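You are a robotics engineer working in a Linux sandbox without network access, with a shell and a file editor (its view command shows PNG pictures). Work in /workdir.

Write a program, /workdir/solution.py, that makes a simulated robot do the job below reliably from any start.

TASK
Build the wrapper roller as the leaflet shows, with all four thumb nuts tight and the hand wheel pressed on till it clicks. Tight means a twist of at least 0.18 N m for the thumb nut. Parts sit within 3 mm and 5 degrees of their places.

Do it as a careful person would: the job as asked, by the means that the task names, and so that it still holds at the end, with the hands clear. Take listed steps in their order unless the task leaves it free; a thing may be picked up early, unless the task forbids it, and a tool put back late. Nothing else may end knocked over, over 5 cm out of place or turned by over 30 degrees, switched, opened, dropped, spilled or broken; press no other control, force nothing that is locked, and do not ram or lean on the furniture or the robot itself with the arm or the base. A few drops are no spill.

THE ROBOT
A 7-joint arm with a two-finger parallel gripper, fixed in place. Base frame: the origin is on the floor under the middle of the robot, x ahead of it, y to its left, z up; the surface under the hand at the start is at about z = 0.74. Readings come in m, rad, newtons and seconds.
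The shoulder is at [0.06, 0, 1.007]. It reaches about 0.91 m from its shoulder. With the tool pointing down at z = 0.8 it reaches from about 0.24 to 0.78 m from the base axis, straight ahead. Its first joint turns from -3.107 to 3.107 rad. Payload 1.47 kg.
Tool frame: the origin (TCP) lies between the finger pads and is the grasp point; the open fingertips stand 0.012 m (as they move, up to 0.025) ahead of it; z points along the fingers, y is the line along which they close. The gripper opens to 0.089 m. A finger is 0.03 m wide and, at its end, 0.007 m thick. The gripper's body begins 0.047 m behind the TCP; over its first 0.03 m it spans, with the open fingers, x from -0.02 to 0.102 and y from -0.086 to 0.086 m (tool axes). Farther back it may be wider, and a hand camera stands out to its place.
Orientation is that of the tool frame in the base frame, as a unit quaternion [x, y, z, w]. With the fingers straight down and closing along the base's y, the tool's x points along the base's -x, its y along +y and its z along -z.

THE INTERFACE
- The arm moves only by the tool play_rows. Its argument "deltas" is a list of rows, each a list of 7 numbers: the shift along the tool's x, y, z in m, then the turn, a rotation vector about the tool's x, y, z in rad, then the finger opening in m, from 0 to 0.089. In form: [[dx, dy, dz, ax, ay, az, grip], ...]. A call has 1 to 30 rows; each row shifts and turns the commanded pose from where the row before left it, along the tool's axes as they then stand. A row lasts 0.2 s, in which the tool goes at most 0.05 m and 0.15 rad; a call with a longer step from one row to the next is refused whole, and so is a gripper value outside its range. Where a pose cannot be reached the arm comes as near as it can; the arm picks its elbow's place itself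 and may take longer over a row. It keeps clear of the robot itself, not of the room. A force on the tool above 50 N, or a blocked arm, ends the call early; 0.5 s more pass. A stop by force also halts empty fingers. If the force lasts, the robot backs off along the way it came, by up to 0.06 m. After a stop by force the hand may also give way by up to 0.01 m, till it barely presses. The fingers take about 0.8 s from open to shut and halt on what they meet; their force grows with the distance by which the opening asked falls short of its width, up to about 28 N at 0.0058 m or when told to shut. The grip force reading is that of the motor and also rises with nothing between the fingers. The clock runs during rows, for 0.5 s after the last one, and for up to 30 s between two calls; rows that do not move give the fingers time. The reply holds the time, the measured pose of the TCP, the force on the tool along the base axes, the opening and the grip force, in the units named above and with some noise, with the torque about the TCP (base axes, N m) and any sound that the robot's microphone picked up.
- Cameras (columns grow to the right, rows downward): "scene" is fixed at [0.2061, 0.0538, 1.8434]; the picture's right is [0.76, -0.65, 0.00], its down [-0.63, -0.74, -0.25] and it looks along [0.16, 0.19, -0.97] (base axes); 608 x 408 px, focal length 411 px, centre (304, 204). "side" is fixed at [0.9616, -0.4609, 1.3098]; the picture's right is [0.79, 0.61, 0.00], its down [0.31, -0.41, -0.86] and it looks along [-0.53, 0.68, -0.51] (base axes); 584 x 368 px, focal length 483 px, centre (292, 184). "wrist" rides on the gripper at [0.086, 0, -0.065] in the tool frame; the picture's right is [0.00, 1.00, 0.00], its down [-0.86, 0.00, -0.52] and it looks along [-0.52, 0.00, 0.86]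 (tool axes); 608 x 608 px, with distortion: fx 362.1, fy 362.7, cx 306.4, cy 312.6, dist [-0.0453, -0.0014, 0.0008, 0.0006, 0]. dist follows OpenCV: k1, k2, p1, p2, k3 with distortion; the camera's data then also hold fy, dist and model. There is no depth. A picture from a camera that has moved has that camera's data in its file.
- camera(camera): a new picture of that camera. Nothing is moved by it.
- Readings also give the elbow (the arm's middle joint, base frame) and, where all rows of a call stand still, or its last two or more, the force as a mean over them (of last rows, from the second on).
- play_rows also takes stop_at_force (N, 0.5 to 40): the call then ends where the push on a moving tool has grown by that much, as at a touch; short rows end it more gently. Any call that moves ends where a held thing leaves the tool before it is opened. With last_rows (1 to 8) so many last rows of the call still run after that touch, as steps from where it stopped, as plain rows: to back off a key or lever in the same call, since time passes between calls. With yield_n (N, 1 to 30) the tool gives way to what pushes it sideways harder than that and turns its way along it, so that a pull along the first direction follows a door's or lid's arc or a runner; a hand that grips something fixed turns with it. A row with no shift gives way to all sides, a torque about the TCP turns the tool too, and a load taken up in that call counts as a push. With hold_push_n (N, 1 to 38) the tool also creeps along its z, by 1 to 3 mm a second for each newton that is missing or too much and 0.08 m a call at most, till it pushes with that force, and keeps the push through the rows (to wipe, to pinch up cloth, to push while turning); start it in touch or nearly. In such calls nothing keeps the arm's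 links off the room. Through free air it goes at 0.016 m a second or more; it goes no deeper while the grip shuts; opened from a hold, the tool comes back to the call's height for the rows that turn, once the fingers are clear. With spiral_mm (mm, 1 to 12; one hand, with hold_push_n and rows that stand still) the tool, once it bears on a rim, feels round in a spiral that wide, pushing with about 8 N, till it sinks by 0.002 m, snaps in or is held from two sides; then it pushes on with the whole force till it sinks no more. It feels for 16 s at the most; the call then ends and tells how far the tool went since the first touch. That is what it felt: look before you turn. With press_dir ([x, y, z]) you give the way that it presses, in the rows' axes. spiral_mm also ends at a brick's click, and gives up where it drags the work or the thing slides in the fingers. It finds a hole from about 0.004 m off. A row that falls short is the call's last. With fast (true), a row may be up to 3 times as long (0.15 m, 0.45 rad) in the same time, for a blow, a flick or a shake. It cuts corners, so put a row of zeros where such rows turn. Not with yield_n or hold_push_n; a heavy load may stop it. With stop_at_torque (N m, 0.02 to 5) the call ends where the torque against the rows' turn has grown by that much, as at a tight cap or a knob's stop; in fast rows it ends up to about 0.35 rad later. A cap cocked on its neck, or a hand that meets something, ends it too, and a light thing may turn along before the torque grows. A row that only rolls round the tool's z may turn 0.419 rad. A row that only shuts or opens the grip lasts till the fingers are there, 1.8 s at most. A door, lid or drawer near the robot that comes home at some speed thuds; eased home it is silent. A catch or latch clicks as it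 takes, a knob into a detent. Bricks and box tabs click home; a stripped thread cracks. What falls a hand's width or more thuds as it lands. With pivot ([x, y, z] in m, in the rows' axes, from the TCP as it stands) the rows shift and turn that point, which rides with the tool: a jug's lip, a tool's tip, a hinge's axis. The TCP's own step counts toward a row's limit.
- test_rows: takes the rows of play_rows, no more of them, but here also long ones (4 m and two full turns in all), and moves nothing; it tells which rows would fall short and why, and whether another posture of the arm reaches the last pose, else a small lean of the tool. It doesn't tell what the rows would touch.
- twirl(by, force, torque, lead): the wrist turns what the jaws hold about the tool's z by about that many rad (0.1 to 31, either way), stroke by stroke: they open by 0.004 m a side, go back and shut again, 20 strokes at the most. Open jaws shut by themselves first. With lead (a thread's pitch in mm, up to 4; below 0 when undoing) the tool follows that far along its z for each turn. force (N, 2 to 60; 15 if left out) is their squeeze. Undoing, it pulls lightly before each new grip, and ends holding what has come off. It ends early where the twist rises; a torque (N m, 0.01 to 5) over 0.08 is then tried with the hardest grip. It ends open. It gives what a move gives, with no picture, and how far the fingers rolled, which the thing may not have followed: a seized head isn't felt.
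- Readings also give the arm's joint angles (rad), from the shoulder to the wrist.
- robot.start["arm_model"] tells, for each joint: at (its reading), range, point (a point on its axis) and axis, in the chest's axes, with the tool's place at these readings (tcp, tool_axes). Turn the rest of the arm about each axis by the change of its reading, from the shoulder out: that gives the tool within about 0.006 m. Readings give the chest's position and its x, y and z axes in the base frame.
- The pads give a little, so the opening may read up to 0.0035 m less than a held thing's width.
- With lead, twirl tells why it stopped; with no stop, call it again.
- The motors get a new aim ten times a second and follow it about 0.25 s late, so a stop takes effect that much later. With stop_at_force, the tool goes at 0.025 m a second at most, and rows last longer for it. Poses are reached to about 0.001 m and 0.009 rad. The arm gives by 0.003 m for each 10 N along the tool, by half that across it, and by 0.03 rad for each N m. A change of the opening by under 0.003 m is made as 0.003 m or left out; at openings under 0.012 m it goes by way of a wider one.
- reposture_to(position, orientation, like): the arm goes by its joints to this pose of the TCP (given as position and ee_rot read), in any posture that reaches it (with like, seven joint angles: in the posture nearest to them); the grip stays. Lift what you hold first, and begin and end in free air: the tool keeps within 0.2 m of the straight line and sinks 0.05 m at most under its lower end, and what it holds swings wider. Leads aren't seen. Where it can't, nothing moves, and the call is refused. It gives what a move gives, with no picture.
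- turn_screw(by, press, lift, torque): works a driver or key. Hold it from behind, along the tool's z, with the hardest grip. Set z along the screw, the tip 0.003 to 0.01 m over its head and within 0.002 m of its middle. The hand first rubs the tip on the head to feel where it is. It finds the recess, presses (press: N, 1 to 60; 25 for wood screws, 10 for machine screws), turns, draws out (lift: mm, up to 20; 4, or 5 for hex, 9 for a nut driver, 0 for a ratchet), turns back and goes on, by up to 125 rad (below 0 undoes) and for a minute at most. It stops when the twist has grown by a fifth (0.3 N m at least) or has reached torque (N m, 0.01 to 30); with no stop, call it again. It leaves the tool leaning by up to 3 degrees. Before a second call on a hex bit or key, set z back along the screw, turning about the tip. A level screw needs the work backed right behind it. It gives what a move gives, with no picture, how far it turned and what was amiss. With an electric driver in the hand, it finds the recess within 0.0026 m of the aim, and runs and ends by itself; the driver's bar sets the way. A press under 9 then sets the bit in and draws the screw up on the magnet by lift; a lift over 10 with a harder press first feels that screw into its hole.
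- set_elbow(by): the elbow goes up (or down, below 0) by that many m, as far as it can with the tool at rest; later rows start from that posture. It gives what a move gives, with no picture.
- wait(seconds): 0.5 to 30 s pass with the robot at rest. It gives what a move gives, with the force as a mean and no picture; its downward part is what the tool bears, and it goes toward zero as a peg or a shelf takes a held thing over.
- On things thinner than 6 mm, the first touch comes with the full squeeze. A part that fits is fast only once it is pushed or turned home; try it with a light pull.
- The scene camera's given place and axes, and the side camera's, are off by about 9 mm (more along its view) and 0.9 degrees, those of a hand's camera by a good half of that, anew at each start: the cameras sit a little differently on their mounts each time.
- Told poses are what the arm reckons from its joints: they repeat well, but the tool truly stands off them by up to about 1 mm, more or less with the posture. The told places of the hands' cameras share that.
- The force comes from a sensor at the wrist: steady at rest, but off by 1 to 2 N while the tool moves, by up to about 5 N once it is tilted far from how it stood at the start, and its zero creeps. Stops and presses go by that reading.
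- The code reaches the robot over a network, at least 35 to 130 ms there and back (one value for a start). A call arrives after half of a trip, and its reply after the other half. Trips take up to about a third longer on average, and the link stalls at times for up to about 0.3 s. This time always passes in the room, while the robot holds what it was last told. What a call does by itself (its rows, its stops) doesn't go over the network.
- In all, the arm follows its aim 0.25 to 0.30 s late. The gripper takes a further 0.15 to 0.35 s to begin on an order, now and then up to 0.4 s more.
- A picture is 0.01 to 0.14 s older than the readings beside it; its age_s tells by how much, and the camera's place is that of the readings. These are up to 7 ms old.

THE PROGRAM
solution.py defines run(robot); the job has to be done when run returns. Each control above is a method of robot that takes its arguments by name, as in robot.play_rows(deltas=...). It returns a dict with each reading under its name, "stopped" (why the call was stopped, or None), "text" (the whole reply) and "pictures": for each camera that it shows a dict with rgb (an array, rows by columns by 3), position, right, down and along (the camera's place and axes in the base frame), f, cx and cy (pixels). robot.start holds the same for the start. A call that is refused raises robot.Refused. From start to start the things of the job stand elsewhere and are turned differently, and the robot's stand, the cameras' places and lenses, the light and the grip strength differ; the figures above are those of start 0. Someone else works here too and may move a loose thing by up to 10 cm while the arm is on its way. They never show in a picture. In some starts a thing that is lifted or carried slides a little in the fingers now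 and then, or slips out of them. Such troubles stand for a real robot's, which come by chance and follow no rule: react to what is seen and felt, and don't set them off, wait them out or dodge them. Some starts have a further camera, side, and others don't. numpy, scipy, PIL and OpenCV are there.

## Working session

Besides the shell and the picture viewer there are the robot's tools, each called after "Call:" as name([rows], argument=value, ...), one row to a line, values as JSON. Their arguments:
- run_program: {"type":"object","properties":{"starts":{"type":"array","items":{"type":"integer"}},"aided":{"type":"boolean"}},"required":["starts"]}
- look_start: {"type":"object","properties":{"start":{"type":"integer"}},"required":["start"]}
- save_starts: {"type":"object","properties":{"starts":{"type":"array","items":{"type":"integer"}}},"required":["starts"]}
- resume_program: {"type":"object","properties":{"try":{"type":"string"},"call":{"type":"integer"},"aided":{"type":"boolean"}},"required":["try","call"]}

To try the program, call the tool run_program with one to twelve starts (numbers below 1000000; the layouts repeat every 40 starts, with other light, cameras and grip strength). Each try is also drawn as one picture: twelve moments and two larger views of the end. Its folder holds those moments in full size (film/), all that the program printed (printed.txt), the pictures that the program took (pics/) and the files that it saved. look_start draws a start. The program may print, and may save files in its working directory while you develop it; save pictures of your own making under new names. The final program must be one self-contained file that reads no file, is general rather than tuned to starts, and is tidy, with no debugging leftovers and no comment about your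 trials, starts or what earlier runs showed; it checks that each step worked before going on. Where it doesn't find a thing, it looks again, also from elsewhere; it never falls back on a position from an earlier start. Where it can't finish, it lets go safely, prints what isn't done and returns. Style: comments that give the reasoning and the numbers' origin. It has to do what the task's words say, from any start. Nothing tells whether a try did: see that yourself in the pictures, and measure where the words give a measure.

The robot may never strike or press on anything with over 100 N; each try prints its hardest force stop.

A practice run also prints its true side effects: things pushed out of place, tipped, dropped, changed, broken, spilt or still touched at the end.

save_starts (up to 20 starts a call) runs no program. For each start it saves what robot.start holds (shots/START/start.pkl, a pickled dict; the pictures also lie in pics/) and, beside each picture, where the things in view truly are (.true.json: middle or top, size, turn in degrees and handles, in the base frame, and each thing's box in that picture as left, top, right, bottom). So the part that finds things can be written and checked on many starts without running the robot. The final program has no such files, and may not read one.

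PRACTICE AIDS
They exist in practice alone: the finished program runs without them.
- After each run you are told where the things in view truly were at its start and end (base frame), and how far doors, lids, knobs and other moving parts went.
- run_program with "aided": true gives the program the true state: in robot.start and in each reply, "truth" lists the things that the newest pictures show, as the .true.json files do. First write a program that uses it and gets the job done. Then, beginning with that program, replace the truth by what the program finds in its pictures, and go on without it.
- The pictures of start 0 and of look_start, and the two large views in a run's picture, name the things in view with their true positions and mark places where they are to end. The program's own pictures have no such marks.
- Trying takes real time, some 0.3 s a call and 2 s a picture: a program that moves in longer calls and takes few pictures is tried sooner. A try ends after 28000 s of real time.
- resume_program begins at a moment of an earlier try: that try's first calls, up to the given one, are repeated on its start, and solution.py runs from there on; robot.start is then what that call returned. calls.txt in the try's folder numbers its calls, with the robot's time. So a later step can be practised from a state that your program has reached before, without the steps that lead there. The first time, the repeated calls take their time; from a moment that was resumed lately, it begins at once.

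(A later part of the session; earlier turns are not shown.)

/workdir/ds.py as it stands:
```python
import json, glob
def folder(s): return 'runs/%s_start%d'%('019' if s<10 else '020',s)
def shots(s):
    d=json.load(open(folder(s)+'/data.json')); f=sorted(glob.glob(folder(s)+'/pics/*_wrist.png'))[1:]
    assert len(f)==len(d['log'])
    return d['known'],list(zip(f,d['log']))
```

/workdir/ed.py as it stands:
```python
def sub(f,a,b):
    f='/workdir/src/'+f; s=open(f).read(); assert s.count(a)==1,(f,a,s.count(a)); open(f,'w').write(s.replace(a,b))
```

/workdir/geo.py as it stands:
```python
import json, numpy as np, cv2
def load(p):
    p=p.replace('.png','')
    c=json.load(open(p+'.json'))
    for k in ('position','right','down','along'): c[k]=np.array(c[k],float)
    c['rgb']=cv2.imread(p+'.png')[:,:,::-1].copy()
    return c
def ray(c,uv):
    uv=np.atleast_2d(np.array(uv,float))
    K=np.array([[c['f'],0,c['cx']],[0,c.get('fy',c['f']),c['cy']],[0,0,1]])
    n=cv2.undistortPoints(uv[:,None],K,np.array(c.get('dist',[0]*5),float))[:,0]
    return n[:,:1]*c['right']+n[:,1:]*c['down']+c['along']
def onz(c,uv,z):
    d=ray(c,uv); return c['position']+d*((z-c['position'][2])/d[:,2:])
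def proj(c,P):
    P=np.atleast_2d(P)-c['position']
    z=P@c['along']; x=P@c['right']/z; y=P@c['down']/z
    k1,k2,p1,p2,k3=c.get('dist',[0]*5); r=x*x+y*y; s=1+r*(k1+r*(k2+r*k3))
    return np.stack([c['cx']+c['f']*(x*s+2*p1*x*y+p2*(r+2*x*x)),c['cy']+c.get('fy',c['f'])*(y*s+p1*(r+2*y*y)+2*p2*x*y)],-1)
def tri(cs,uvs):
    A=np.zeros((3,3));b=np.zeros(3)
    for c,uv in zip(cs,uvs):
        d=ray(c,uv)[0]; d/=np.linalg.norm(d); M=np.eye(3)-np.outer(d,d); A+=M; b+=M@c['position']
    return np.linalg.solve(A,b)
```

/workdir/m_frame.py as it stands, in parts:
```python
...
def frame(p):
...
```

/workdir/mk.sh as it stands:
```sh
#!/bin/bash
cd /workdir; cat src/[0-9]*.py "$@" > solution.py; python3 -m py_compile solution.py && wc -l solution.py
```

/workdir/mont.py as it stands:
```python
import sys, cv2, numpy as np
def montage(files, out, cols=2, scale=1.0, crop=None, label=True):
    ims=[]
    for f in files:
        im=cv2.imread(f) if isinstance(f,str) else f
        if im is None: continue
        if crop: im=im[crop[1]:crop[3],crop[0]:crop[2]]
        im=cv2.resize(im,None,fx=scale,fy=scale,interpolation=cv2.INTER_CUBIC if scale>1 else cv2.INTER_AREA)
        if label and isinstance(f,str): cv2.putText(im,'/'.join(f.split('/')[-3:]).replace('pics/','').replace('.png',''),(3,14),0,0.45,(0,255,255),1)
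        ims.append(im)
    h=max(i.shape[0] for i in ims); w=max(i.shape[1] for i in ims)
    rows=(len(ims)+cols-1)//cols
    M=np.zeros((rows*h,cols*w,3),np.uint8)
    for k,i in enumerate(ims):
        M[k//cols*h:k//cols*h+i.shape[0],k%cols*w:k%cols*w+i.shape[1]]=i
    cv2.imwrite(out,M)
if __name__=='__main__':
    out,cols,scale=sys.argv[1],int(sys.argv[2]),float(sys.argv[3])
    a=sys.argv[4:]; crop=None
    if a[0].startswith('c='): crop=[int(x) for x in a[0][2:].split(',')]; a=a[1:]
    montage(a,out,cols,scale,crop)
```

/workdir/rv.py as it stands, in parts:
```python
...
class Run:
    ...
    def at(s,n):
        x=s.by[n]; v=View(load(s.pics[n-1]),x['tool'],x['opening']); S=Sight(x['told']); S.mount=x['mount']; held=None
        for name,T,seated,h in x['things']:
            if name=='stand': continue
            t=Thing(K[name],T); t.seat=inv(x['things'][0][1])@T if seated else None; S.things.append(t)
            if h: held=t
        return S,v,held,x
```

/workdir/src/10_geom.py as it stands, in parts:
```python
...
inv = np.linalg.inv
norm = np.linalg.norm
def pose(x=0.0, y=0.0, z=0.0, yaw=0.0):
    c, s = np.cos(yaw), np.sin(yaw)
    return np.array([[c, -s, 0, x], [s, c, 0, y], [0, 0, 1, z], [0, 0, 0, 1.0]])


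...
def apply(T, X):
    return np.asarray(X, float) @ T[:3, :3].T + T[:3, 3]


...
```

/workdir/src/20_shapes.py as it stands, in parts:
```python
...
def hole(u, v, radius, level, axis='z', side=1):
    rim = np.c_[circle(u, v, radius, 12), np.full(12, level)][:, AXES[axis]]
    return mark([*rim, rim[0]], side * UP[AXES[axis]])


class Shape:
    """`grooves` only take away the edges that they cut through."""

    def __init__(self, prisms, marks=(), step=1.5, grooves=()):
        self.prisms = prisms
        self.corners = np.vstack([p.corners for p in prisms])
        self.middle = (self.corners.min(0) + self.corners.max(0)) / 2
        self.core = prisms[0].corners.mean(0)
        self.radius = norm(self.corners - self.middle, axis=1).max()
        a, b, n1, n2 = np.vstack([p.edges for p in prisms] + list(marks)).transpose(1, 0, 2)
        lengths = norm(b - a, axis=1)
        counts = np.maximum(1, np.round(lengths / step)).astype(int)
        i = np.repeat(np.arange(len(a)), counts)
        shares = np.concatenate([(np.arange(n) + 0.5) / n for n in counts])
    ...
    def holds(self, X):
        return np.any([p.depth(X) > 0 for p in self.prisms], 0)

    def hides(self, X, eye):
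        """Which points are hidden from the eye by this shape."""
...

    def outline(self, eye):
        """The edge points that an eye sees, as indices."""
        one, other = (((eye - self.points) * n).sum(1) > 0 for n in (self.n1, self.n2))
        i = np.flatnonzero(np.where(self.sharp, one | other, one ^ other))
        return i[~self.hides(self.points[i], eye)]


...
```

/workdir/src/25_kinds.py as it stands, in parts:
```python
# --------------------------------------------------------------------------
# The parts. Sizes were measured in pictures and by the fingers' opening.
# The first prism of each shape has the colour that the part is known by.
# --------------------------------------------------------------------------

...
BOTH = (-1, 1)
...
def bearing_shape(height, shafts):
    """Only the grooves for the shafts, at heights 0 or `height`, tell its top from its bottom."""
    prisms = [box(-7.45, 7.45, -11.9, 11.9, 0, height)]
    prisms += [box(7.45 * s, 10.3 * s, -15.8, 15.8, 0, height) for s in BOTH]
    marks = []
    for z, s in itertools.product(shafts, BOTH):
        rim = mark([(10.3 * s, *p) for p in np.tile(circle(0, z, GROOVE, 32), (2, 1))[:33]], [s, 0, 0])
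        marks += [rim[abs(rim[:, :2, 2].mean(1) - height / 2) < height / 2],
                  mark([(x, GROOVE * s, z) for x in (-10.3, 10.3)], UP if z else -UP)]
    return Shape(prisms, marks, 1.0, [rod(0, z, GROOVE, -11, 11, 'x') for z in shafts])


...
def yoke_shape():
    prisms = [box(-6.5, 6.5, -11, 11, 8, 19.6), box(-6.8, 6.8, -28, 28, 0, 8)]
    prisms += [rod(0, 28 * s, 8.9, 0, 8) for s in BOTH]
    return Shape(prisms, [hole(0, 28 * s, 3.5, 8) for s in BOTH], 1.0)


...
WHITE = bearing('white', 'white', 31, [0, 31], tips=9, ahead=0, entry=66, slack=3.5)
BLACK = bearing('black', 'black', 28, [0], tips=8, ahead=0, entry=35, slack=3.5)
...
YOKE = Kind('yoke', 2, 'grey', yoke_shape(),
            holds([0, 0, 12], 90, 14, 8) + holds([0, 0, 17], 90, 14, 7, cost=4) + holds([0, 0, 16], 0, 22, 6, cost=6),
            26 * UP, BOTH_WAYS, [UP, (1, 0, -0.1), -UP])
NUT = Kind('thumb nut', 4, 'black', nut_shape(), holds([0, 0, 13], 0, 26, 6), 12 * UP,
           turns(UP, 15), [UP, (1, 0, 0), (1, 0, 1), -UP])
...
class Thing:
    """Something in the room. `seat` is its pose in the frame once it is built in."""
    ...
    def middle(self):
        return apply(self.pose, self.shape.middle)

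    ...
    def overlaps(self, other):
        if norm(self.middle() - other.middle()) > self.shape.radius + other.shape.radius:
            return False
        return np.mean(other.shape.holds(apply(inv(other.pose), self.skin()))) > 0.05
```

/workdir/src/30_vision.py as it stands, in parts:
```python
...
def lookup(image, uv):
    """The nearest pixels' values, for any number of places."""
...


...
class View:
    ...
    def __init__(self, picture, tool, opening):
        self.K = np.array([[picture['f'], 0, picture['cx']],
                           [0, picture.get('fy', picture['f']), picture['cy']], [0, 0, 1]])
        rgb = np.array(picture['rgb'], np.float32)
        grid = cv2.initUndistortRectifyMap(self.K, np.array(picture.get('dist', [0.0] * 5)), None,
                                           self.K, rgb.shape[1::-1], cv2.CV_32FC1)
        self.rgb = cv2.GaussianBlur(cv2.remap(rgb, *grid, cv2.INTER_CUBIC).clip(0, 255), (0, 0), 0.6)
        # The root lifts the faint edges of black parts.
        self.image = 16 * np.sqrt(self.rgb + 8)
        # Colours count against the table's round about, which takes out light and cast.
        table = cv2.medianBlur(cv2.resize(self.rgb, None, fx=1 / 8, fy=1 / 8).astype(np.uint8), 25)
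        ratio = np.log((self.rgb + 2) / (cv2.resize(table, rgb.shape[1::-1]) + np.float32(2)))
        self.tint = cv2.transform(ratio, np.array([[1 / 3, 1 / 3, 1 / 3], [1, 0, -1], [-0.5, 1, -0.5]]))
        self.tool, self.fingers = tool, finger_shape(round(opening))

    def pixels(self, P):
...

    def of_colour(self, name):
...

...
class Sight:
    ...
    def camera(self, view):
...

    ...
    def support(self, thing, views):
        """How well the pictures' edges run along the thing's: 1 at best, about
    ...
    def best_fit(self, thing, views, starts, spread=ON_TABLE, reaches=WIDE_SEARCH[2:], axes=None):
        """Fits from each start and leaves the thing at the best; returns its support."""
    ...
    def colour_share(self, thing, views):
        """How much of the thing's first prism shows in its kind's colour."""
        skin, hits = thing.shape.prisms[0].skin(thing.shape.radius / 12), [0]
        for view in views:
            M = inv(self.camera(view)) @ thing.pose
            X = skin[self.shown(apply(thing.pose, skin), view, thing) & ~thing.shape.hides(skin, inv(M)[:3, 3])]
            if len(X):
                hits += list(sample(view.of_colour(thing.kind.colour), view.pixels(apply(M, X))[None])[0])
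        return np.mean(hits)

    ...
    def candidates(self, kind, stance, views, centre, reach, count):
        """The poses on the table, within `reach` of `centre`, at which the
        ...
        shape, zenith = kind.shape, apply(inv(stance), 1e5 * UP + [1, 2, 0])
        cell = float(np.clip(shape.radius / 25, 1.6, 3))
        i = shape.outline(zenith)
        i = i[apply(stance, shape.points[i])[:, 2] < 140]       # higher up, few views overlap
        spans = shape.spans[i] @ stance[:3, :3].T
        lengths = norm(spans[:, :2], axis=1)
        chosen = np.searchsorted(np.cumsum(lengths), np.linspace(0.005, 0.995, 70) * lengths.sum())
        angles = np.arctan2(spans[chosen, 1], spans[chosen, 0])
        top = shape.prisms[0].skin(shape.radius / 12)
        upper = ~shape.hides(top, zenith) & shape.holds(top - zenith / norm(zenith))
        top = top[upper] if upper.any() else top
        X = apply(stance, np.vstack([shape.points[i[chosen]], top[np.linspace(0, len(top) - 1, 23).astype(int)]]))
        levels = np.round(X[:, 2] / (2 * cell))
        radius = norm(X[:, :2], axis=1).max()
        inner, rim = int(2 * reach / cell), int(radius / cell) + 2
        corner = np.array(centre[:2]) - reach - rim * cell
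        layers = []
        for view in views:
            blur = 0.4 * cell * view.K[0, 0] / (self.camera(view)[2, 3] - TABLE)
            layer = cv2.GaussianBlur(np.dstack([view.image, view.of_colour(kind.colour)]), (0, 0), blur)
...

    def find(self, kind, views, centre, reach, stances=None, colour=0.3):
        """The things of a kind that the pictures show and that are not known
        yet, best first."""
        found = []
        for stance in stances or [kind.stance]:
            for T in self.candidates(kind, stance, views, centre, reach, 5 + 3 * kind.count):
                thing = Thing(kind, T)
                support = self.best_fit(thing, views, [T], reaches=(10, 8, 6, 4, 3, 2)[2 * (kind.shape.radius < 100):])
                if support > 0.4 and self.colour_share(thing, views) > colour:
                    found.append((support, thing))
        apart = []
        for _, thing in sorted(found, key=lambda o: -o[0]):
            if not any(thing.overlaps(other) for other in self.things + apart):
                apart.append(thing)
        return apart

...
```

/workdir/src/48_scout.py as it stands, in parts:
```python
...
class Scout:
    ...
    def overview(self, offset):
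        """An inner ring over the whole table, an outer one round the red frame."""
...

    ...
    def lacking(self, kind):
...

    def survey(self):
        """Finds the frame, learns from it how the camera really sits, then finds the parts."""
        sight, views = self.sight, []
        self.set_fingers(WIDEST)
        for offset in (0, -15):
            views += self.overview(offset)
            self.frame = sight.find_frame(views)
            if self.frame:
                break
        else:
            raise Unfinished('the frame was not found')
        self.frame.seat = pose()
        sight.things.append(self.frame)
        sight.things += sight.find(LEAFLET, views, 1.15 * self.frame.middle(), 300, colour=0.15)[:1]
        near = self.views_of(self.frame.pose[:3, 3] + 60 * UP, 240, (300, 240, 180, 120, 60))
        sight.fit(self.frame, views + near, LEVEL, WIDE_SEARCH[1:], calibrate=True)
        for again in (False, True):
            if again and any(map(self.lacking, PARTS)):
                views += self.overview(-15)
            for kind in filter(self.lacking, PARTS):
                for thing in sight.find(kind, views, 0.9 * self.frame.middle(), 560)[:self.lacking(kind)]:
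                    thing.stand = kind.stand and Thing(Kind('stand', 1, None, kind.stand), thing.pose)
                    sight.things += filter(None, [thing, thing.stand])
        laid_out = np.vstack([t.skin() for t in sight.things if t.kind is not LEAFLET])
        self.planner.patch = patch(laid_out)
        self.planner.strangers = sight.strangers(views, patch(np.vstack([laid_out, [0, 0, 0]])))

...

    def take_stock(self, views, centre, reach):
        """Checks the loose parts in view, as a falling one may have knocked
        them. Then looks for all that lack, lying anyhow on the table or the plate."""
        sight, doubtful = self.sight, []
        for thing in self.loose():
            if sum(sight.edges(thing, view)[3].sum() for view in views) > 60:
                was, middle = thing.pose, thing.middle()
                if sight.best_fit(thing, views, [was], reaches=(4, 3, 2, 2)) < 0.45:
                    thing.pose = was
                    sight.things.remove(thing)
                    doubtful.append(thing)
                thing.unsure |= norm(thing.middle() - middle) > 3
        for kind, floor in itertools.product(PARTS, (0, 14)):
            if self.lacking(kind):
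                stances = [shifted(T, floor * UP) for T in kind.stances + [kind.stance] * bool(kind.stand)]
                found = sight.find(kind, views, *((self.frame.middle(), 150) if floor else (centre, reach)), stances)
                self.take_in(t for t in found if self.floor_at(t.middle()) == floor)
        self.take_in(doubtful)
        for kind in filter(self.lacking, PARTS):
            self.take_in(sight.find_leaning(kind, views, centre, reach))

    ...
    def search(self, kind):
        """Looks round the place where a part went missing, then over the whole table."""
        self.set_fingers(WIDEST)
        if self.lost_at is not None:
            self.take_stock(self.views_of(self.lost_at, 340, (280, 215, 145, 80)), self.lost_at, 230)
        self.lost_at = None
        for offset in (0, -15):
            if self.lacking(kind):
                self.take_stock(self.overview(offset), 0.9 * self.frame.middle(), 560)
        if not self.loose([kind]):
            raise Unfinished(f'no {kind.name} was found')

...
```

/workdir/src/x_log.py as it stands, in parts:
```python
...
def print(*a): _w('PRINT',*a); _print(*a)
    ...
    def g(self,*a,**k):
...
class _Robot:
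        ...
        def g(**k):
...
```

```bash
cd /workdir && cat rv.py; python3 - <<'E'
import glob,re
from mont import montage
f=sorted(glob.glob('runs/030_start57/pics/*wrist.png'),key=lambda f:int(re.search(r'(\d+)_wrist',f).group(1)))
print(len(f),f[:2])
montage(f[61:65] if f[0].endswith('000_wrist.png') else f[60:64],'v/a.png',2,1.0)
E
```

```text
"replay helpers for logged runs"
from dv import *
K={k.name:k for k in PARTS+[FRAME,LEAFLET]}
class Run:
    def __init__(s,folder):
        s.d='/workdir/runs/'+folder; s.st=pickle.load(open(s.d+'/states.pkl','rb')); s.pics=sorted(glob.glob(s.d+'/pics/*_wrist.png'),key=lambda f:int(f.split('/')[-1].split('_')[0]))[1:]
        s.by={x['pic']:x for x in s.st}
    def at(s,n):
        x=s.by[n]; v=View(load(s.pics[n-1]),x['tool'],x['opening']); S=Sight(x['told']); S.mount=x['mount']; held=None
        for name,T,seated,h in x['things']:
            if name=='stand': continue
            t=Thing(K[name],T); t.seat=inv(x['things'][0][1])@T if seated else None; S.things.append(t)
            if h: held=t
        return S,v,held,x
87 ['runs/030_start57/pics/000_wrist.png', 'runs/030_start57/pics/006_wrist.png']
```

View /workdir/v/a.png

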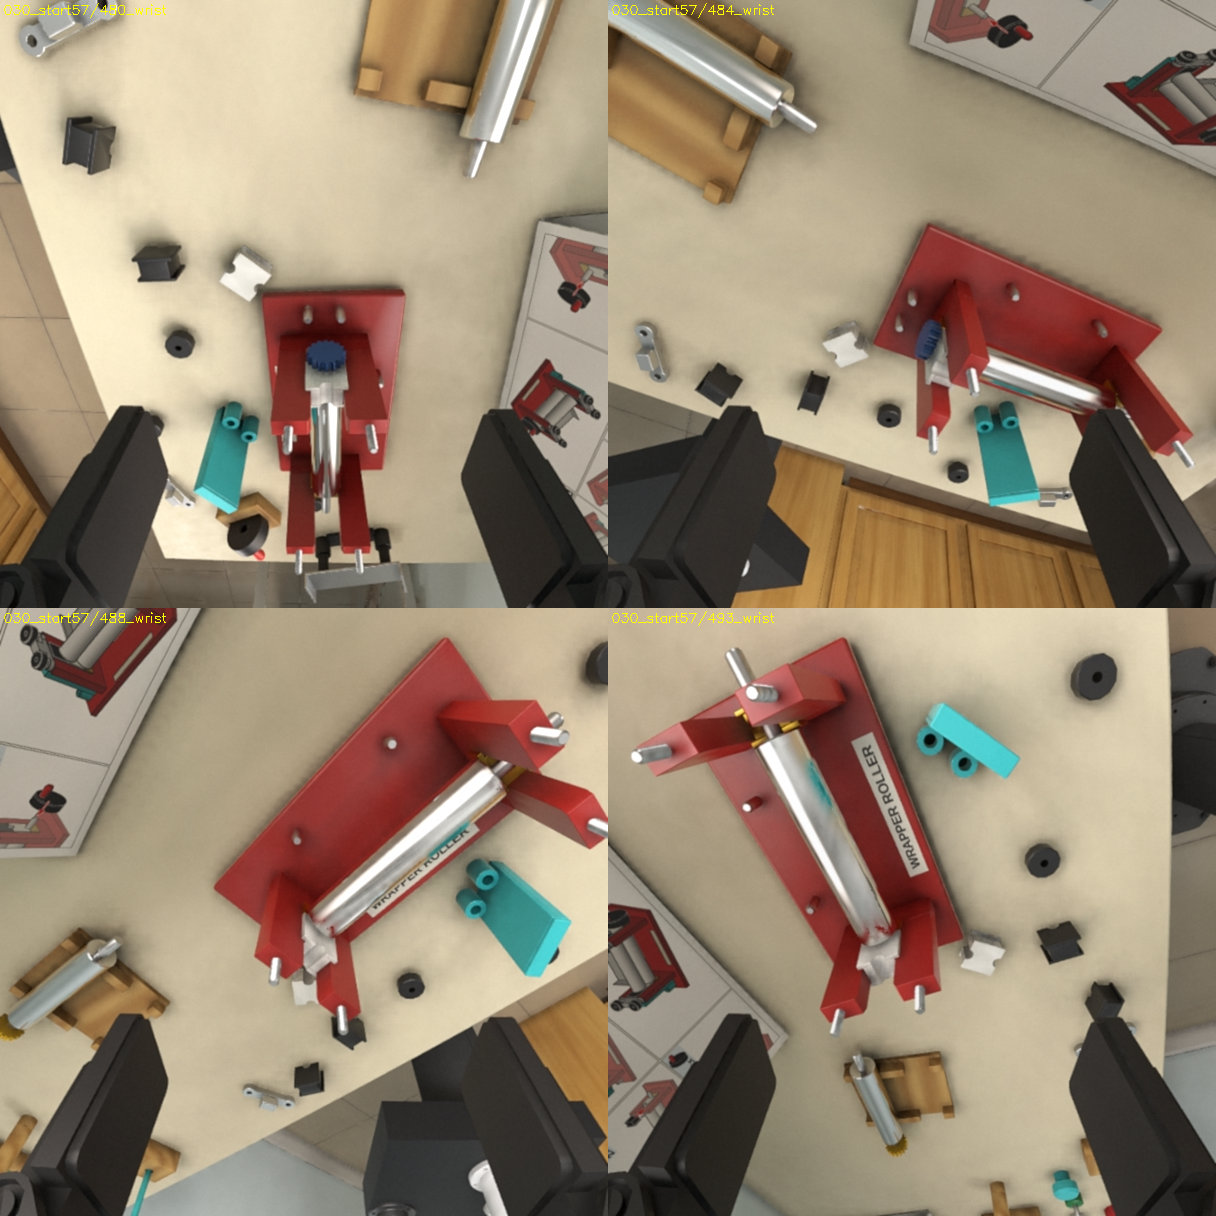

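```bash
cd /workdir && export OMP_NUM_THREADS=1 OPENBLAS_NUM_THREADS=1 && cat dv.py | head -40; cat > t16.py <<'E'
from rv import *
r=Run('030_start57'); got=[r.at(n) for n in range(61,65)]; S=got[-1][0]; V=[g[1] for g in got]
kind=WHITE
for st in kind.stances:
    print('stance',st[2,:3].round(2))
    for T in S.candidates(kind,st,V,np.array([541,347,740.]),230,11):
        t=Thing(kind,T); m0=t.middle(); s=S.best_fit(t,V,[T],reaches=(6,4,3,2))
        print('  ',m0.round(),t.middle().round(),'%.2f col %.2f'%(s,S.colour_share(t,V)),[o.kind.name for o in S.things if t.overlaps(o)])
st=[x['strangers'] for x in r.st if x['strangers'] is not None][-1]
print(cKDTree(st).query([472,342,750])[0])
E
python3 t16.py
```

```text
"dev helpers on the recorded surveys"
import time, json, pickle, glob, sys
exec(''.join(open(f).read() for f in sorted(glob.glob('/workdir/src/[0-9]*.py'))))
from ds import *
from geo import load
from mont import montage
D=np.radians
def told(p): return rigid(Rotation.from_matrix(np.c_[p['right'],p['down'],p['along']]).as_matrix(),1e3*p['position'])
def views(s):
    known,sh=shots(s); V=[]
    for f,l in sh:
        p=load(f); v=View(p,rigid(Rotation.from_quat(l['ee_rot']).as_matrix(),1e3*np.array(l['position'])),1e3*l['opening']); v.tag=l['tag']; v.told=told(p); v.name=f; V.append(v)
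    return known,V
def truth(known,name):
    out=[]
    for k in known:
        if name.split()[-1] in k['name'] and name.split()[0] in k['name']:
            c=1e3*np.array(k['centre']); T=pose(c[0],c[1],740,D(k['yaw']))
            T=T@{'frame':pose(10,-8.5),'drive roller':pose(-7.5,0,21),'upper roller':pose(3.5,0,21),'gear guard':pose(-5.7)}.get(name,pose())
            out.append(T)
    return out
def overlay(S,v,things,size=None,pad=15,r=10):
    im=v.rgb[:,:,::-1].astype(np.uint8).copy(); uv=np.vstack([v.pixels(S.edges(t,v)[1]) for t in things]+[np.zeros((0,2))])
    if size and len(uv):
        lo=uv.min(0)-pad; hi=uv.max(0)+pad; c=(lo+hi)/2; sc=size/(hi-lo).max()
        A=np.array([[sc,0,size/2-sc*c[0]],[0,sc,size/2-sc*c[1]]]); im=cv2.warpAffine(im,A,(size,size),flags=cv2.INTER_CUBIC); uv=uv@A[:,:2].T+A[:,2]
    elif size: im=cv2.resize(im,(size,size))
    for p in uv: cv2.circle(im,(int(p[0]*16),int(p[1]*16)),r,(0,255,0),-1,cv2.LINE_AA,4)
    return im
def fmt(T): return '(%.1f %.1f %.1f %.1f)'%(*T[:3,3],np.degrees(yaw_of(T)))
def v6(T): return np.round(np.r_[T[:3,3],np.degrees(rotvec(T))],2)
np.set_printoptions(suppress=True,linewidth=170)
stance [0. 0. 1.]
   [687. 493. 756.] [687. 493. 755.] 0.19 col 1.00 ['leaflet']
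   [706. 479. 756.] [705. 480. 756.] 0.10 col 1.00 ['leaflet']
   [637. 535. 756.] [637. 534. 756.] 0.11 col 0.55 ['leaflet']
   [676. 503. 756.] [675. 503. 756.] 0.20 col 1.00 ['leaflet']
   [668. 517. 756.] [667. 519. 755.] 0.01 col 0.98 ['leaflet']
   [665. 507. 756.] [668. 507. 756.] 0.13 col 1.00 ['leaflet']
   [666. 512. 756.] [665. 512. 756.] 0.08 col 0.99 ['leaflet']
   [657. 519. 756.] [658. 518. 756.] 0.05 col 0.96 ['leaflet']
   [644. 522. 756.] [644. 520. 755.] 0.02 col 0.87 ['leaflet']
   [476. 343. 756.] [474. 340. 756.] 0.12 col 0.68 []
   [468. 343. 756.] [470. 341. 755.] 0.09 col 0.68 []
stance [1. 0. 0.]
   [472. 343. 750.] [473. 342. 750.] 0.61 col 0.14 []
   [472. 342. 750.] [473. 342. 750.] 0.61 col 0.14 []
   [645. 542. 750.] [645. 541. 750.] 0.18 col 0.99 []
   [628. 551. 750.] [628. 550. 750.] 0.20 col 0.87 []
   [670. 516. 750.] [672. 515. 750.] 0.39 col 0.97 ['leaflet']
   [671. 520. 750.] [673. 517. 750.] 0.11 col 0.99 []
   [702. 490. 750.] [701. 492. 750.] 0.29 col 0.97 []
   [695. 499. 750.] [698. 495. 750.] 0.14 col 0.96 []
   [663. 524. 750.] [663. 524. 750.] 0.09 col 1.00 []
   [660. 525. 750.] [660. 524. 750.] 0.38 col 0.97 ['leaflet']
   [692. 507. 750.] [690. 505. 750.] 0.12 col 0.99 []
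stance [-0.  1.  0.]
   [500. 560. 756.] [500. 561. 756.] 0.56 col 0.00 ['upper roller']
   [505. 555. 756.] [505. 555. 756.] 0.49 col 0.00 ['upper roller']
   [489. 576. 756.] [489. 576. 756.] 0.60 col 0.00 ['upper roller']
   [505. 559. 756.] [506. 555. 756.] 0.43 col 0.05 ['upper roller']
   [717. 468. 756.] [718. 467. 756.] 0.18 col 0.97 ['leaflet']
   [500. 562. 756.] [499. 562. 756.] 0.56 col 0.00 ['upper roller']
   [721. 464. 756.] [722. 464. 756.] 0.16 col 0.96 ['leaflet']
   [728. 454. 756.] [729. 455. 756.] 0.18 col 0.85 ['leaflet']
   [646. 521. 756.] [646. 521. 756.] 0.14 col 0.88 ['leaflet']
   [653. 516. 756.] [654. 517. 756.] 0.18 col 0.95 ['leaflet']
   [657. 513. 756.] [659. 514. 756.] 0.20 col 0.97 ['leaflet']
249.33621065724253
```

```bash
cd /workdir && export OMP_NUM_THREADS=1 OPENBLAS_NUM_THREADS=1 && cat > t16.py <<'E'
from rv import *
r=Run('030_start57'); got=[r.at(n) for n in range(61,65)]; S=got[-1][0]; V=[g[1] for g in got]
ims=[]
for v in V:
    uv=v.pixels(apply(inv(S.camera(v)),[[473,342,760],[440,380,740]]))
    print(uv.round(),lookup(v.rgb,uv).round(),lookup(v.tint,uv).round(2))
    table = cv2.resize(cv2.medianBlur(cv2.resize(v.rgb, None, fx=1 / 8, fy=1 / 8).astype(np.uint8), 25),(608,608))
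    print(lookup(table,uv))
    ims+=[table[:,:,::-1],np.dstack([v.of_colour('white')*255]*3).astype(np.uint8)]
montage(ims,'v/a.png',4,0.5)
E
python3 t16.py
```

```text
[[244. 277.]
 [248. 210.]] [[244. 240. 229.]
 [226. 213. 180.]] [[ 0.2  -0.16 -0.04]
 [ 0.01 -0.01  0.01]]
[[215 202 171]
 [225 210 179]]
[[238. 349.]
 [193. 315.]] [[216. 212. 202.]
 [197. 184. 156.]] [[ 0.2  -0.17 -0.04]
 [ 0.03 -0.   -0.01]]
[[190 177 149]
 [192 180 151]]
[[309. 383.]
 [274. 393.]] [[205. 200. 188.]
 [192. 180. 150.]] [[ 0.14 -0.15 -0.04]
 [-0.    0.01  0.01]]
[[189 177 149]
 [192 179 151]]
[[375. 349.]
 [380. 375.]] [[212. 208. 198.]
 [198. 185. 157.]] [[ 0.21 -0.17 -0.04]
 [ 0.05 -0.01 -0.  ]]
[[185 173 146]
 [188 176 148]]
```

View /workdir/v/a.png

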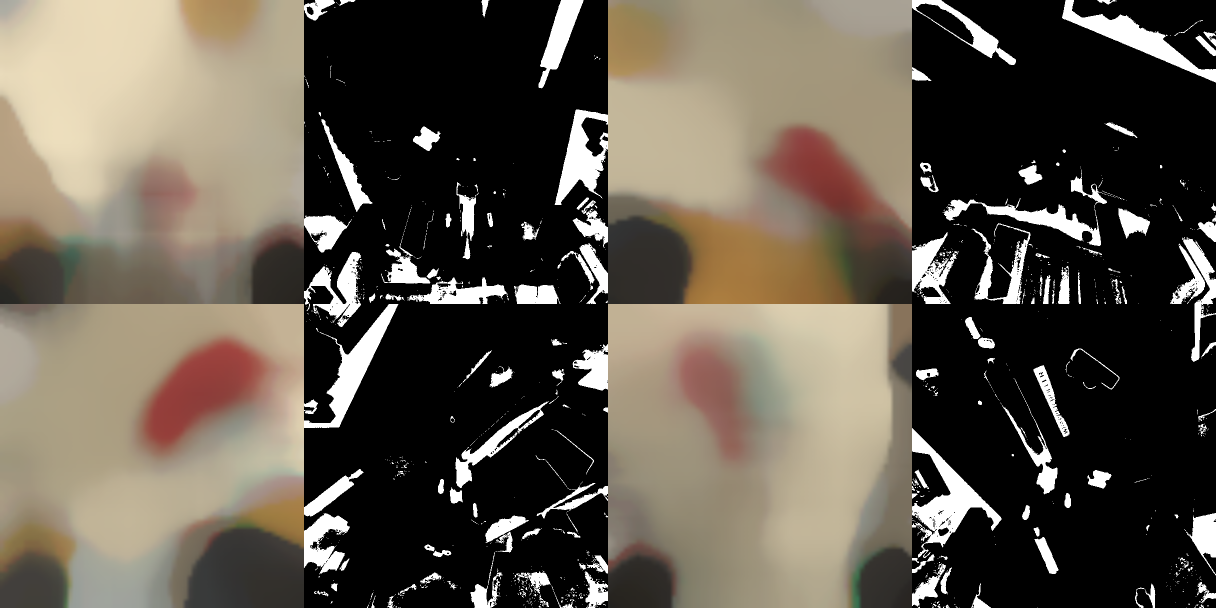

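```bash
cd /workdir && export OMP_NUM_THREADS=1 OPENBLAS_NUM_THREADS=1 && cat > t17.py <<'E'
"colour shares of the things found in logged surveys"
from rv import *
import collections
res=collections.defaultdict(list)
for d in sorted(glob.glob('runs/030*')+glob.glob('runs/026*')):
    r=Run(d.split('/')[-1]); n=next(x['pic'] for x in r.st if len(x['things'])>10)
    V=[r.at(k)[1] for k in range(1,12)]; S=r.at(n)[0]
    for t in S.things: res[t.kind.name].append(S.colour_share(t,V))
for k,v in res.items(): print('%-14s'%k,np.round(np.percentile(v,[0,10,50,100]),2))
E
python3 t17.py; cat ed.py
python3 - <<'E'
from ed import sub
sub('20_shapes.py','''    """`grooves` only take away the edges that they cut through."""

    def __init__(self, prisms, marks=(), step=1.5, grooves=()):
        self.prisms = prisms
''','''    """The first prisms, `painted` of them, have the colour that the thing is known
    by. `grooves` only take away the edges that they cut through."""

    def __init__(self, prisms, marks=(), step=1.5, grooves=(), painted=1):
        self.prisms, self.painted = prisms, prisms[:painted]
''')
sub('20_shapes.py','''    def outline(self, eye):''','''    def paint(self, up):
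        """Painted points on top. Colour tells only there, where the light falls."""
        X = np.vstack([p.skin(self.radius / 12) for p in self.painted])
        lit = ~self.hides(X, 1e5 * up) & self.holds(X - up)
        return X[lit] if lit.any() else X

    def outline(self, eye):''')
sub('25_kinds.py','''# The parts. Sizes were measured in pictures and by the fingers' opening.
# The first prism of each shape has the colour that the part is known by.
''','''# The parts. Sizes were measured in pictures and by the fingers' opening.
''')
sub('25_kinds.py',"for z in shafts])\n","for z in shafts], painted=3)\n")
sub('25_kinds.py',"[hole(0, 28 * s, 3.5, 8) for s in BOTH], 1.0)","[hole(0, 28 * s, 3.5, 8) for s in BOTH], 1.0, painted=4)")
sub('30_vision.py','''        """How much of the thing's first prism shows in its kind's colour."""
        skin, hits = thing.shape.prisms[0].skin(thing.shape.radius / 12), [0]
''','''        """How much of the thing's paint shows in its kind's colour."""
        skin, hits = thing.shape.paint(thing.pose[2, :3]), [0]
''')
sub('30_vision.py','''        top = shape.prisms[0].skin(shape.radius / 12)
        upper = ~shape.hides(top, zenith) & shape.holds(top - zenith / norm(zenith))
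        top = top[upper] if upper.any() else top
''','''        top = shape.paint(stance[2, :3])
''')
sub('30_vision.py','''        table = cv2.medianBlur(cv2.resize(self.rgb, None, fx=1 / 8, fy=1 / 8).astype(np.uint8), 25)
''','''        small = cv2.resize(self.rgb, None, fx=1 / 8, fy=1 / 8)
        frame_red = small[..., 0] > 1.8 * small[..., 1]
        small[frame_red] = np.median(small[~frame_red], 0)
        table = cv2.medianBlur(small.astype(np.uint8), 25)
''')
E
python3 t17.py
```

```text
frame          [0.44 0.5  0.54 0.6 ]
leaflet        [0.12 0.28 0.36 0.44]
drive roller   [0.64 0.68 0.74 0.83]
upper roller   [0.68 0.75 0.84 0.94]
feed table     [0.75 0.77 0.86 0.94]
gear guard     [0.72 0.78 0.83 0.93]
hand wheel     [0.66 0.69 0.76 0.82]
yoke           [0.7  0.85 0.91 0.98]
brass bearing  [0.86 0.92 0.95 0.99]
white bearing  [0.66 0.72 0.79 0.91]
black bearing  [0.87 0.92 0.97 0.99]
thumb nut      [0.45 0.74 0.87 0.97]
def sub(f,a,b):
    f='/workdir/src/'+f; s=open(f).read(); assert s.count(a)==1,(f,a,s.count(a)); open(f,'w').write(s.replace(a,b))
frame          [0.69 0.74 0.84 0.91]
leaflet        [0.12 0.28 0.36 0.44]
drive roller   [0.75 0.84 0.87 0.94]
upper roller   [0.71 0.77 0.9  0.95]
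feed table     [0.8  0.84 0.95 0.99]
gear guard     [0.63 0.67 0.82 0.98]
hand wheel     [0.66 0.72 0.8  0.85]
yoke           [0.64 0.82 0.87 0.95]
brass bearing  [0.76 0.89 0.92 0.97]
white bearing  [0.63 0.67 0.75 0.92]
black bearing  [0.8  0.88 0.93 0.98]
thumb nut      [0.73 0.81 0.93 0.98]
```

```bash
cd /workdir && export OMP_NUM_THREADS=1 OPENBLAS_NUM_THREADS=1 && python3 - <<'E'
from ed import sub
sub('30_vision.py','''    def find(self, kind, views, centre, reach, stances=None, colour=0.3):
        """The things of a kind that the pictures show and that are not known
        yet, best first."""
''','''    def find(self, kind, views, centre, reach, stances=None, colour=0.3, colourless=1.0):
        """The things of a kind that the pictures show and that are not known yet, best
        first. With less than a share of their `colour`, they need the support `colourless`."""
''')
sub('30_vision.py','''                if support > 0.4 and self.colour_share(thing, views) > colour:
                    found.append((support, thing))
        apart''','''                if support > 0.4 and (support > colourless or self.colour_share(thing, views) > colour):
                    found.append((support, thing))
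        apart''')
sub('48_scout.py','colour=0.15)[:1]','colour=0.08)[:1]')
sub('48_scout.py','def take_stock(self, views, centre, reach):','def take_stock(self, views, centre, reach, colourless=1.0):')
sub('48_scout.py','''                found = sight.find(kind, views, *((self.frame.middle(), 150) if floor else (centre, reach)), stances)
''','''                area = (self.frame.middle(), 150) if floor else (centre, reach)
                found = sight.find(kind, views, *area, stances, colourless=colourless)
''')
sub('48_scout.py','''        """Looks round the place where a part went missing, then over the whole table."""''',
'''        """Looks round the place where a part went missing, then twice over the
        whole table. The last time a clear outline will do, as shade hides colour."""''')
sub('48_scout.py','''        for offset in (0, -15):
            if self.lacking(kind):
                self.take_stock(self.overview(offset), 0.9 * self.frame.middle(), 560)
''','''        for offset, colourless in ((0, 1.0), (-15, 0.53)):
            if self.lacking(kind):
                self.take_stock(self.overview(offset), 0.9 * self.frame.middle(), 560, colourless)
''')
E
cat > t16.py <<'E'
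from rv import *
r=Run('030_start57')
for a,b,c,R in ((61,64,[541,347,740.],230),(65,75,[560,270,740.],560),(76,86,[560,270,740.],560)):
    got=[r.at(n) for n in range(a,b+1)]; S=got[-1][0]; V=[g[1] for g in got]
    for kind in (WHITE,NUT,YOKE,BLACK):
        t0=time.time()
        print(kind.name,[(t.middle().round().tolist(),round(S.support(t,V),2),round(S.colour_share(t,V),2)) for t in S.find(kind,V,np.array(c),R,kind.stances,colourless=0.45)],'%.0fs'%(time.time()-t0))
E
python3 t16.py
```

```text
white bearing [([473.0, 342.0, 750.0], np.float64(0.61), np.float64(0.68))] 11s
thumb nut [([634.0, 549.0, 749.0], np.float64(0.59), np.float64(0.11)), ([436.0, 507.0, 749.0], np.float64(0.47), np.float64(0.11))] 15s
yoke [] 11s
black bearing [] 13s
white bearing [([473.0, 342.0, 750.0], np.float64(0.63), np.float64(0.76)), ([53.0, 830.0, 756.0], np.float64(0.61), np.float64(0.28)), ([701.0, 494.0, 750.0], np.float64(0.48), np.float64(0.99))] 31s
thumb nut [] 37s
yoke [] 32s
black bearing [] 34s
white bearing [([473.0, 342.0, 750.0], np.float64(0.69), np.float64(0.73))] 25s
thumb nut [([435.0, 506.0, 749.0], np.float64(0.47), np.float64(0.24))] 30s
yoke [] 25s
black bearing [] 30s
```

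```bash
cd /workdir && ./mk.sh src/x_log.py
```

```text
1942 solution.py
```

Call:
run_program(starts=[57,90,91,92,93,94,95,96,97,98,99,86])

```text
start 57: the simulator could not run this start; take another

start 90: the program did not end by itself; ended at 92 s after 99 calls; force stops 0; side effects: none; picture: runs/031_start90/film.png
truly, at the start (base frame, m): red roller frame middle [0.62, 0.294, 0.809], turned 134.0 degrees; brass bearing middle [0.183, 0.488, 0.749], turned -120.0 degrees; brass bearing middle [0.264, 0.483, 0.749], turned -82.0 degrees; white bearing middle [0.39, 0.325, 0.755], turned -119.0 degrees; white bearing middle [0.519, 0.417, 0.755], turned -68.0 degrees; black bearing middle [0.472, 0.135, 0.754], turned -90.0 degrees; black bearing middle [0.329, 0.444, 0.754], turned -20.0 degrees; drive roller middle [0.385, 0.494, 0.761], turned -43.0 degrees; upper roller middle [0.417, 0.546, 0.761], turned -43.0 degrees; steel yoke middle [0.575, 0.141, 0.75], turned -37.0 degrees; steel yoke middle [0.348, 0.364, 0.75], turned -40.0 degrees; feed table middle [0.849, 0.098, 0.777], turned -167.0 degrees; teal gear guard middle [0.648, 0.073, 0.79], turned -157.0 degrees; thumb nut middle [0.776, 0.167, 0.749], turned -10.0 degrees; thumb nut middle [0.679, 0.122, 0.749], turned 107.0 degrees; thumb nut middle [0.564, 0.025, 0.749], turned 177.0 degrees
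truly, at the end (base frame, m): red roller frame middle [0.62, 0.294, 0.809], turned 134.0 degrees; brass bearing middle [0.183, 0.488, 0.749], turned -120.0 degrees; brass bearing middle [0.264, 0.483, 0.749], turned -82.0 degrees; white bearing middle [0.39, 0.325, 0.755], turned -119.0 degrees; white bearing middle [0.519, 0.417, 0.755], turned -68.0 degrees; black bearing middle [0.472, 0.135, 0.754], turned -90.0 degrees; black bearing middle [0.329, 0.444, 0.754], turned -20.0 degrees; drive roller middle [0.385, 0.494, 0.761], turned -43.0 degrees; upper roller middle [0.417, 0.546, 0.761], turned -43.0 degrees; steel yoke middle [0.575, 0.141, 0.75], turned -37.0 degrees; steel yoke middle [0.348, 0.364, 0.75], turned -40.0 degrees; feed table middle [0.849, 0.098, 0.777], turned -167.0 degrees; teal gear guard middle [0.648, 0.073, 0.79], turned -157.0 degrees; thumb nut middle [0.776, 0.167, 0.749], turned -10.0 degrees; thumb nut middle [0.679, 0.122, 0.749], turned 107.0 degrees; thumb nut middle [0.564, 0.025, 0.749], turned 177.0 degrees

start 91: the simulator could not run this start; take another

start 92: the simulator could not run this start; take another

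start 93: the simulator could not run this start; take another

start 94: the simulator could not run this start; take another

start 95: the simulator could not run this start; take another

start 96: the simulator could not run this start; take another

start 97: the simulator could not run this start; take another

start 98: the program ran to its end; ended at 3640 s after 1566 calls; force stops 0; side effects: none; picture: runs/031_start98/film.png
truly, at the start (base frame, m): red roller frame middle [0.541, 0.381, 0.809], turned 110.0 degrees; brass bearing middle [0.175, 0.649, 0.749], turned -173.0 degrees; brass bearing middle [0.263, 0.381, 0.749], turned -22.0 degrees; white bearing middle [0.177, 0.502, 0.755], turned 50.0 degrees; white bearing middle [0.334, 0.524, 0.755], turned 142.0 degrees; black bearing middle [0.304, 0.306, 0.754], turned 64.0 degrees; black bearing middle [0.395, 0.218, 0.754], turned 150.0 degrees; drive roller middle [0.345, 0.631, 0.761], turned -37.0 degrees; upper roller middle [0.372, 0.685, 0.761], turned -37.0 degrees; steel yoke middle [0.24, 0.569, 0.75], turned -22.0 degrees; steel yoke middle [0.133, 0.569, 0.75], turned -132.0 degrees; feed table middle [0.73, 0.088, 0.777], turned 138.0 degrees; teal gear guard middle [0.402, 0.303, 0.79], turned -144.0 degrees; thumb nut middle [0.297, 0.445, 0.749], turned 123.0 degrees; thumb nut middle [0.598, 0.023, 0.749], turned 98.0 degrees; thumb nut middle [0.549, 0.061, 0.749], turned 179.0 degrees
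truly, at the end (base frame, m): red roller frame middle [0.541, 0.381, 0.809], turned 110.0 degrees; brass bearing middle [0.516, 0.474, 0.789], turned 110.0 degrees; brass bearing middle [0.574, 0.313, 0.789], turned -70.0 degrees; white bearing middle [0.517, 0.474, 0.813], turned -70.0 degrees; white bearing middle [0.574, 0.313, 0.813], turned 110.0 degrees; black bearing middle [0.517, 0.474, 0.843], turned -70.0 degrees; black bearing middle [0.574, 0.313, 0.843], turned -70.0 degrees; drive roller middle [0.543, 0.399, 0.797], turned 3.0 degrees; upper roller middle [0.546, 0.391, 0.828], turned 33.0 degrees; steel yoke middle [0.574, 0.315, 0.868], turned -70.0 degrees; steel yoke middle [0.517, 0.474, 0.868], turned 110.0 degrees; feed table middle [0.496, 0.376, 0.791], turned -70.0 degrees; teal gear guard middle [0.584, 0.287, 0.804], turned 110.0 degrees; thumb nut middle [0.49, 0.464, 0.875], turned 57.0 degrees; thumb nut middle [0.548, 0.304, 0.875], turned 78.0 degrees; thumb nut middle [0.543, 0.483, 0.875], turned 164.0 degrees
Setback: a part slipped out of the fingers
Setback: a part slipped out of the fingers
Setback: a part slipped out of the fingers
Setback: the fingers missed the thumb nut
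The wrapper roller is built.

start 99: the simulator could not run this start; take another

start 86: the simulator could not run this start; take another
```

```bash
cd /workdir; ls runs | grep ^031; ls -la runs/031_start90 | head; cat runs/031_start90/printed.txt | tail; cat runs/031_start90/log.txt; tail -3 runs/031_start90/calls.txt | cut -c1-300; free -m; df -h /workdir /tmp | cat; du -sh runs; cat /sys/fs/cgroup/memory.max /sys/fs/cgroup/memory.peak /sys/fs/cgroup/memory.events 2>/dev/null; ps aux --sort=-rss | head -5 | cut -c1-150
```

```text
031_start57
031_start86
031_start90
031_start91
031_start92
031_start93
031_start94
031_start95
031_start96
031_start97
031_start98
031_start99
total 1188
drwxr-xr-x  4 agent agent    4096 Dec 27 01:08 .
drwxr-xr-x 99 agent agent    4096 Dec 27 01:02 ..
-rw-r--r--  1 agent agent    1336 Jan  1  1970 calls.txt
drwxr-xr-x  2 agent agent    4096 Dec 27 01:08 film
-rw-r--r--  1 agent agent 1095358 Jan  1  1970 film.png
-rw-r--r--  1 agent agent       0 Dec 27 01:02 log.txt
drwxr-xr-x  2 agent agent    4096 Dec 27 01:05 pics
-rw-r--r--  1 agent agent       0 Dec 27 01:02 printed.txt
-rw-r--r--  1 agent agent   97908 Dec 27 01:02 solution.py
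72 90.4 s play_rows
73 91.4 s wait
74 91.5 s camera
               total        used        free      shared  buff/cache   available
Mem:            3984         321        3701          13         171        3663
Swap:              0           0           0
Filesystem      Size  Used Avail Use% Mounted on
/dev/vda        252G  4.8G   77G   6% /
/dev/vda        252G  4.8G   77G   6% /
3.3G	runs
USER       PID %CPU %MEM    VSZ   RSS TTY      STAT START   TIME COMMAND
root         1  0.4  0.2  63036 12000 ?        S<Ll Dec26   2:38 /process_api --firecracker-init --addr 0.0.0.0:2024 --max-ws-buffer-size 32768 --bloc
agent    12850  100  0.1   7112  4212 ?        R    02:05   0:00 ps aux --sort=-rss
agent    12832  0.0  0.0   6232  3540 ?        S    02:05   0:00 bash /dev/fd/3
```

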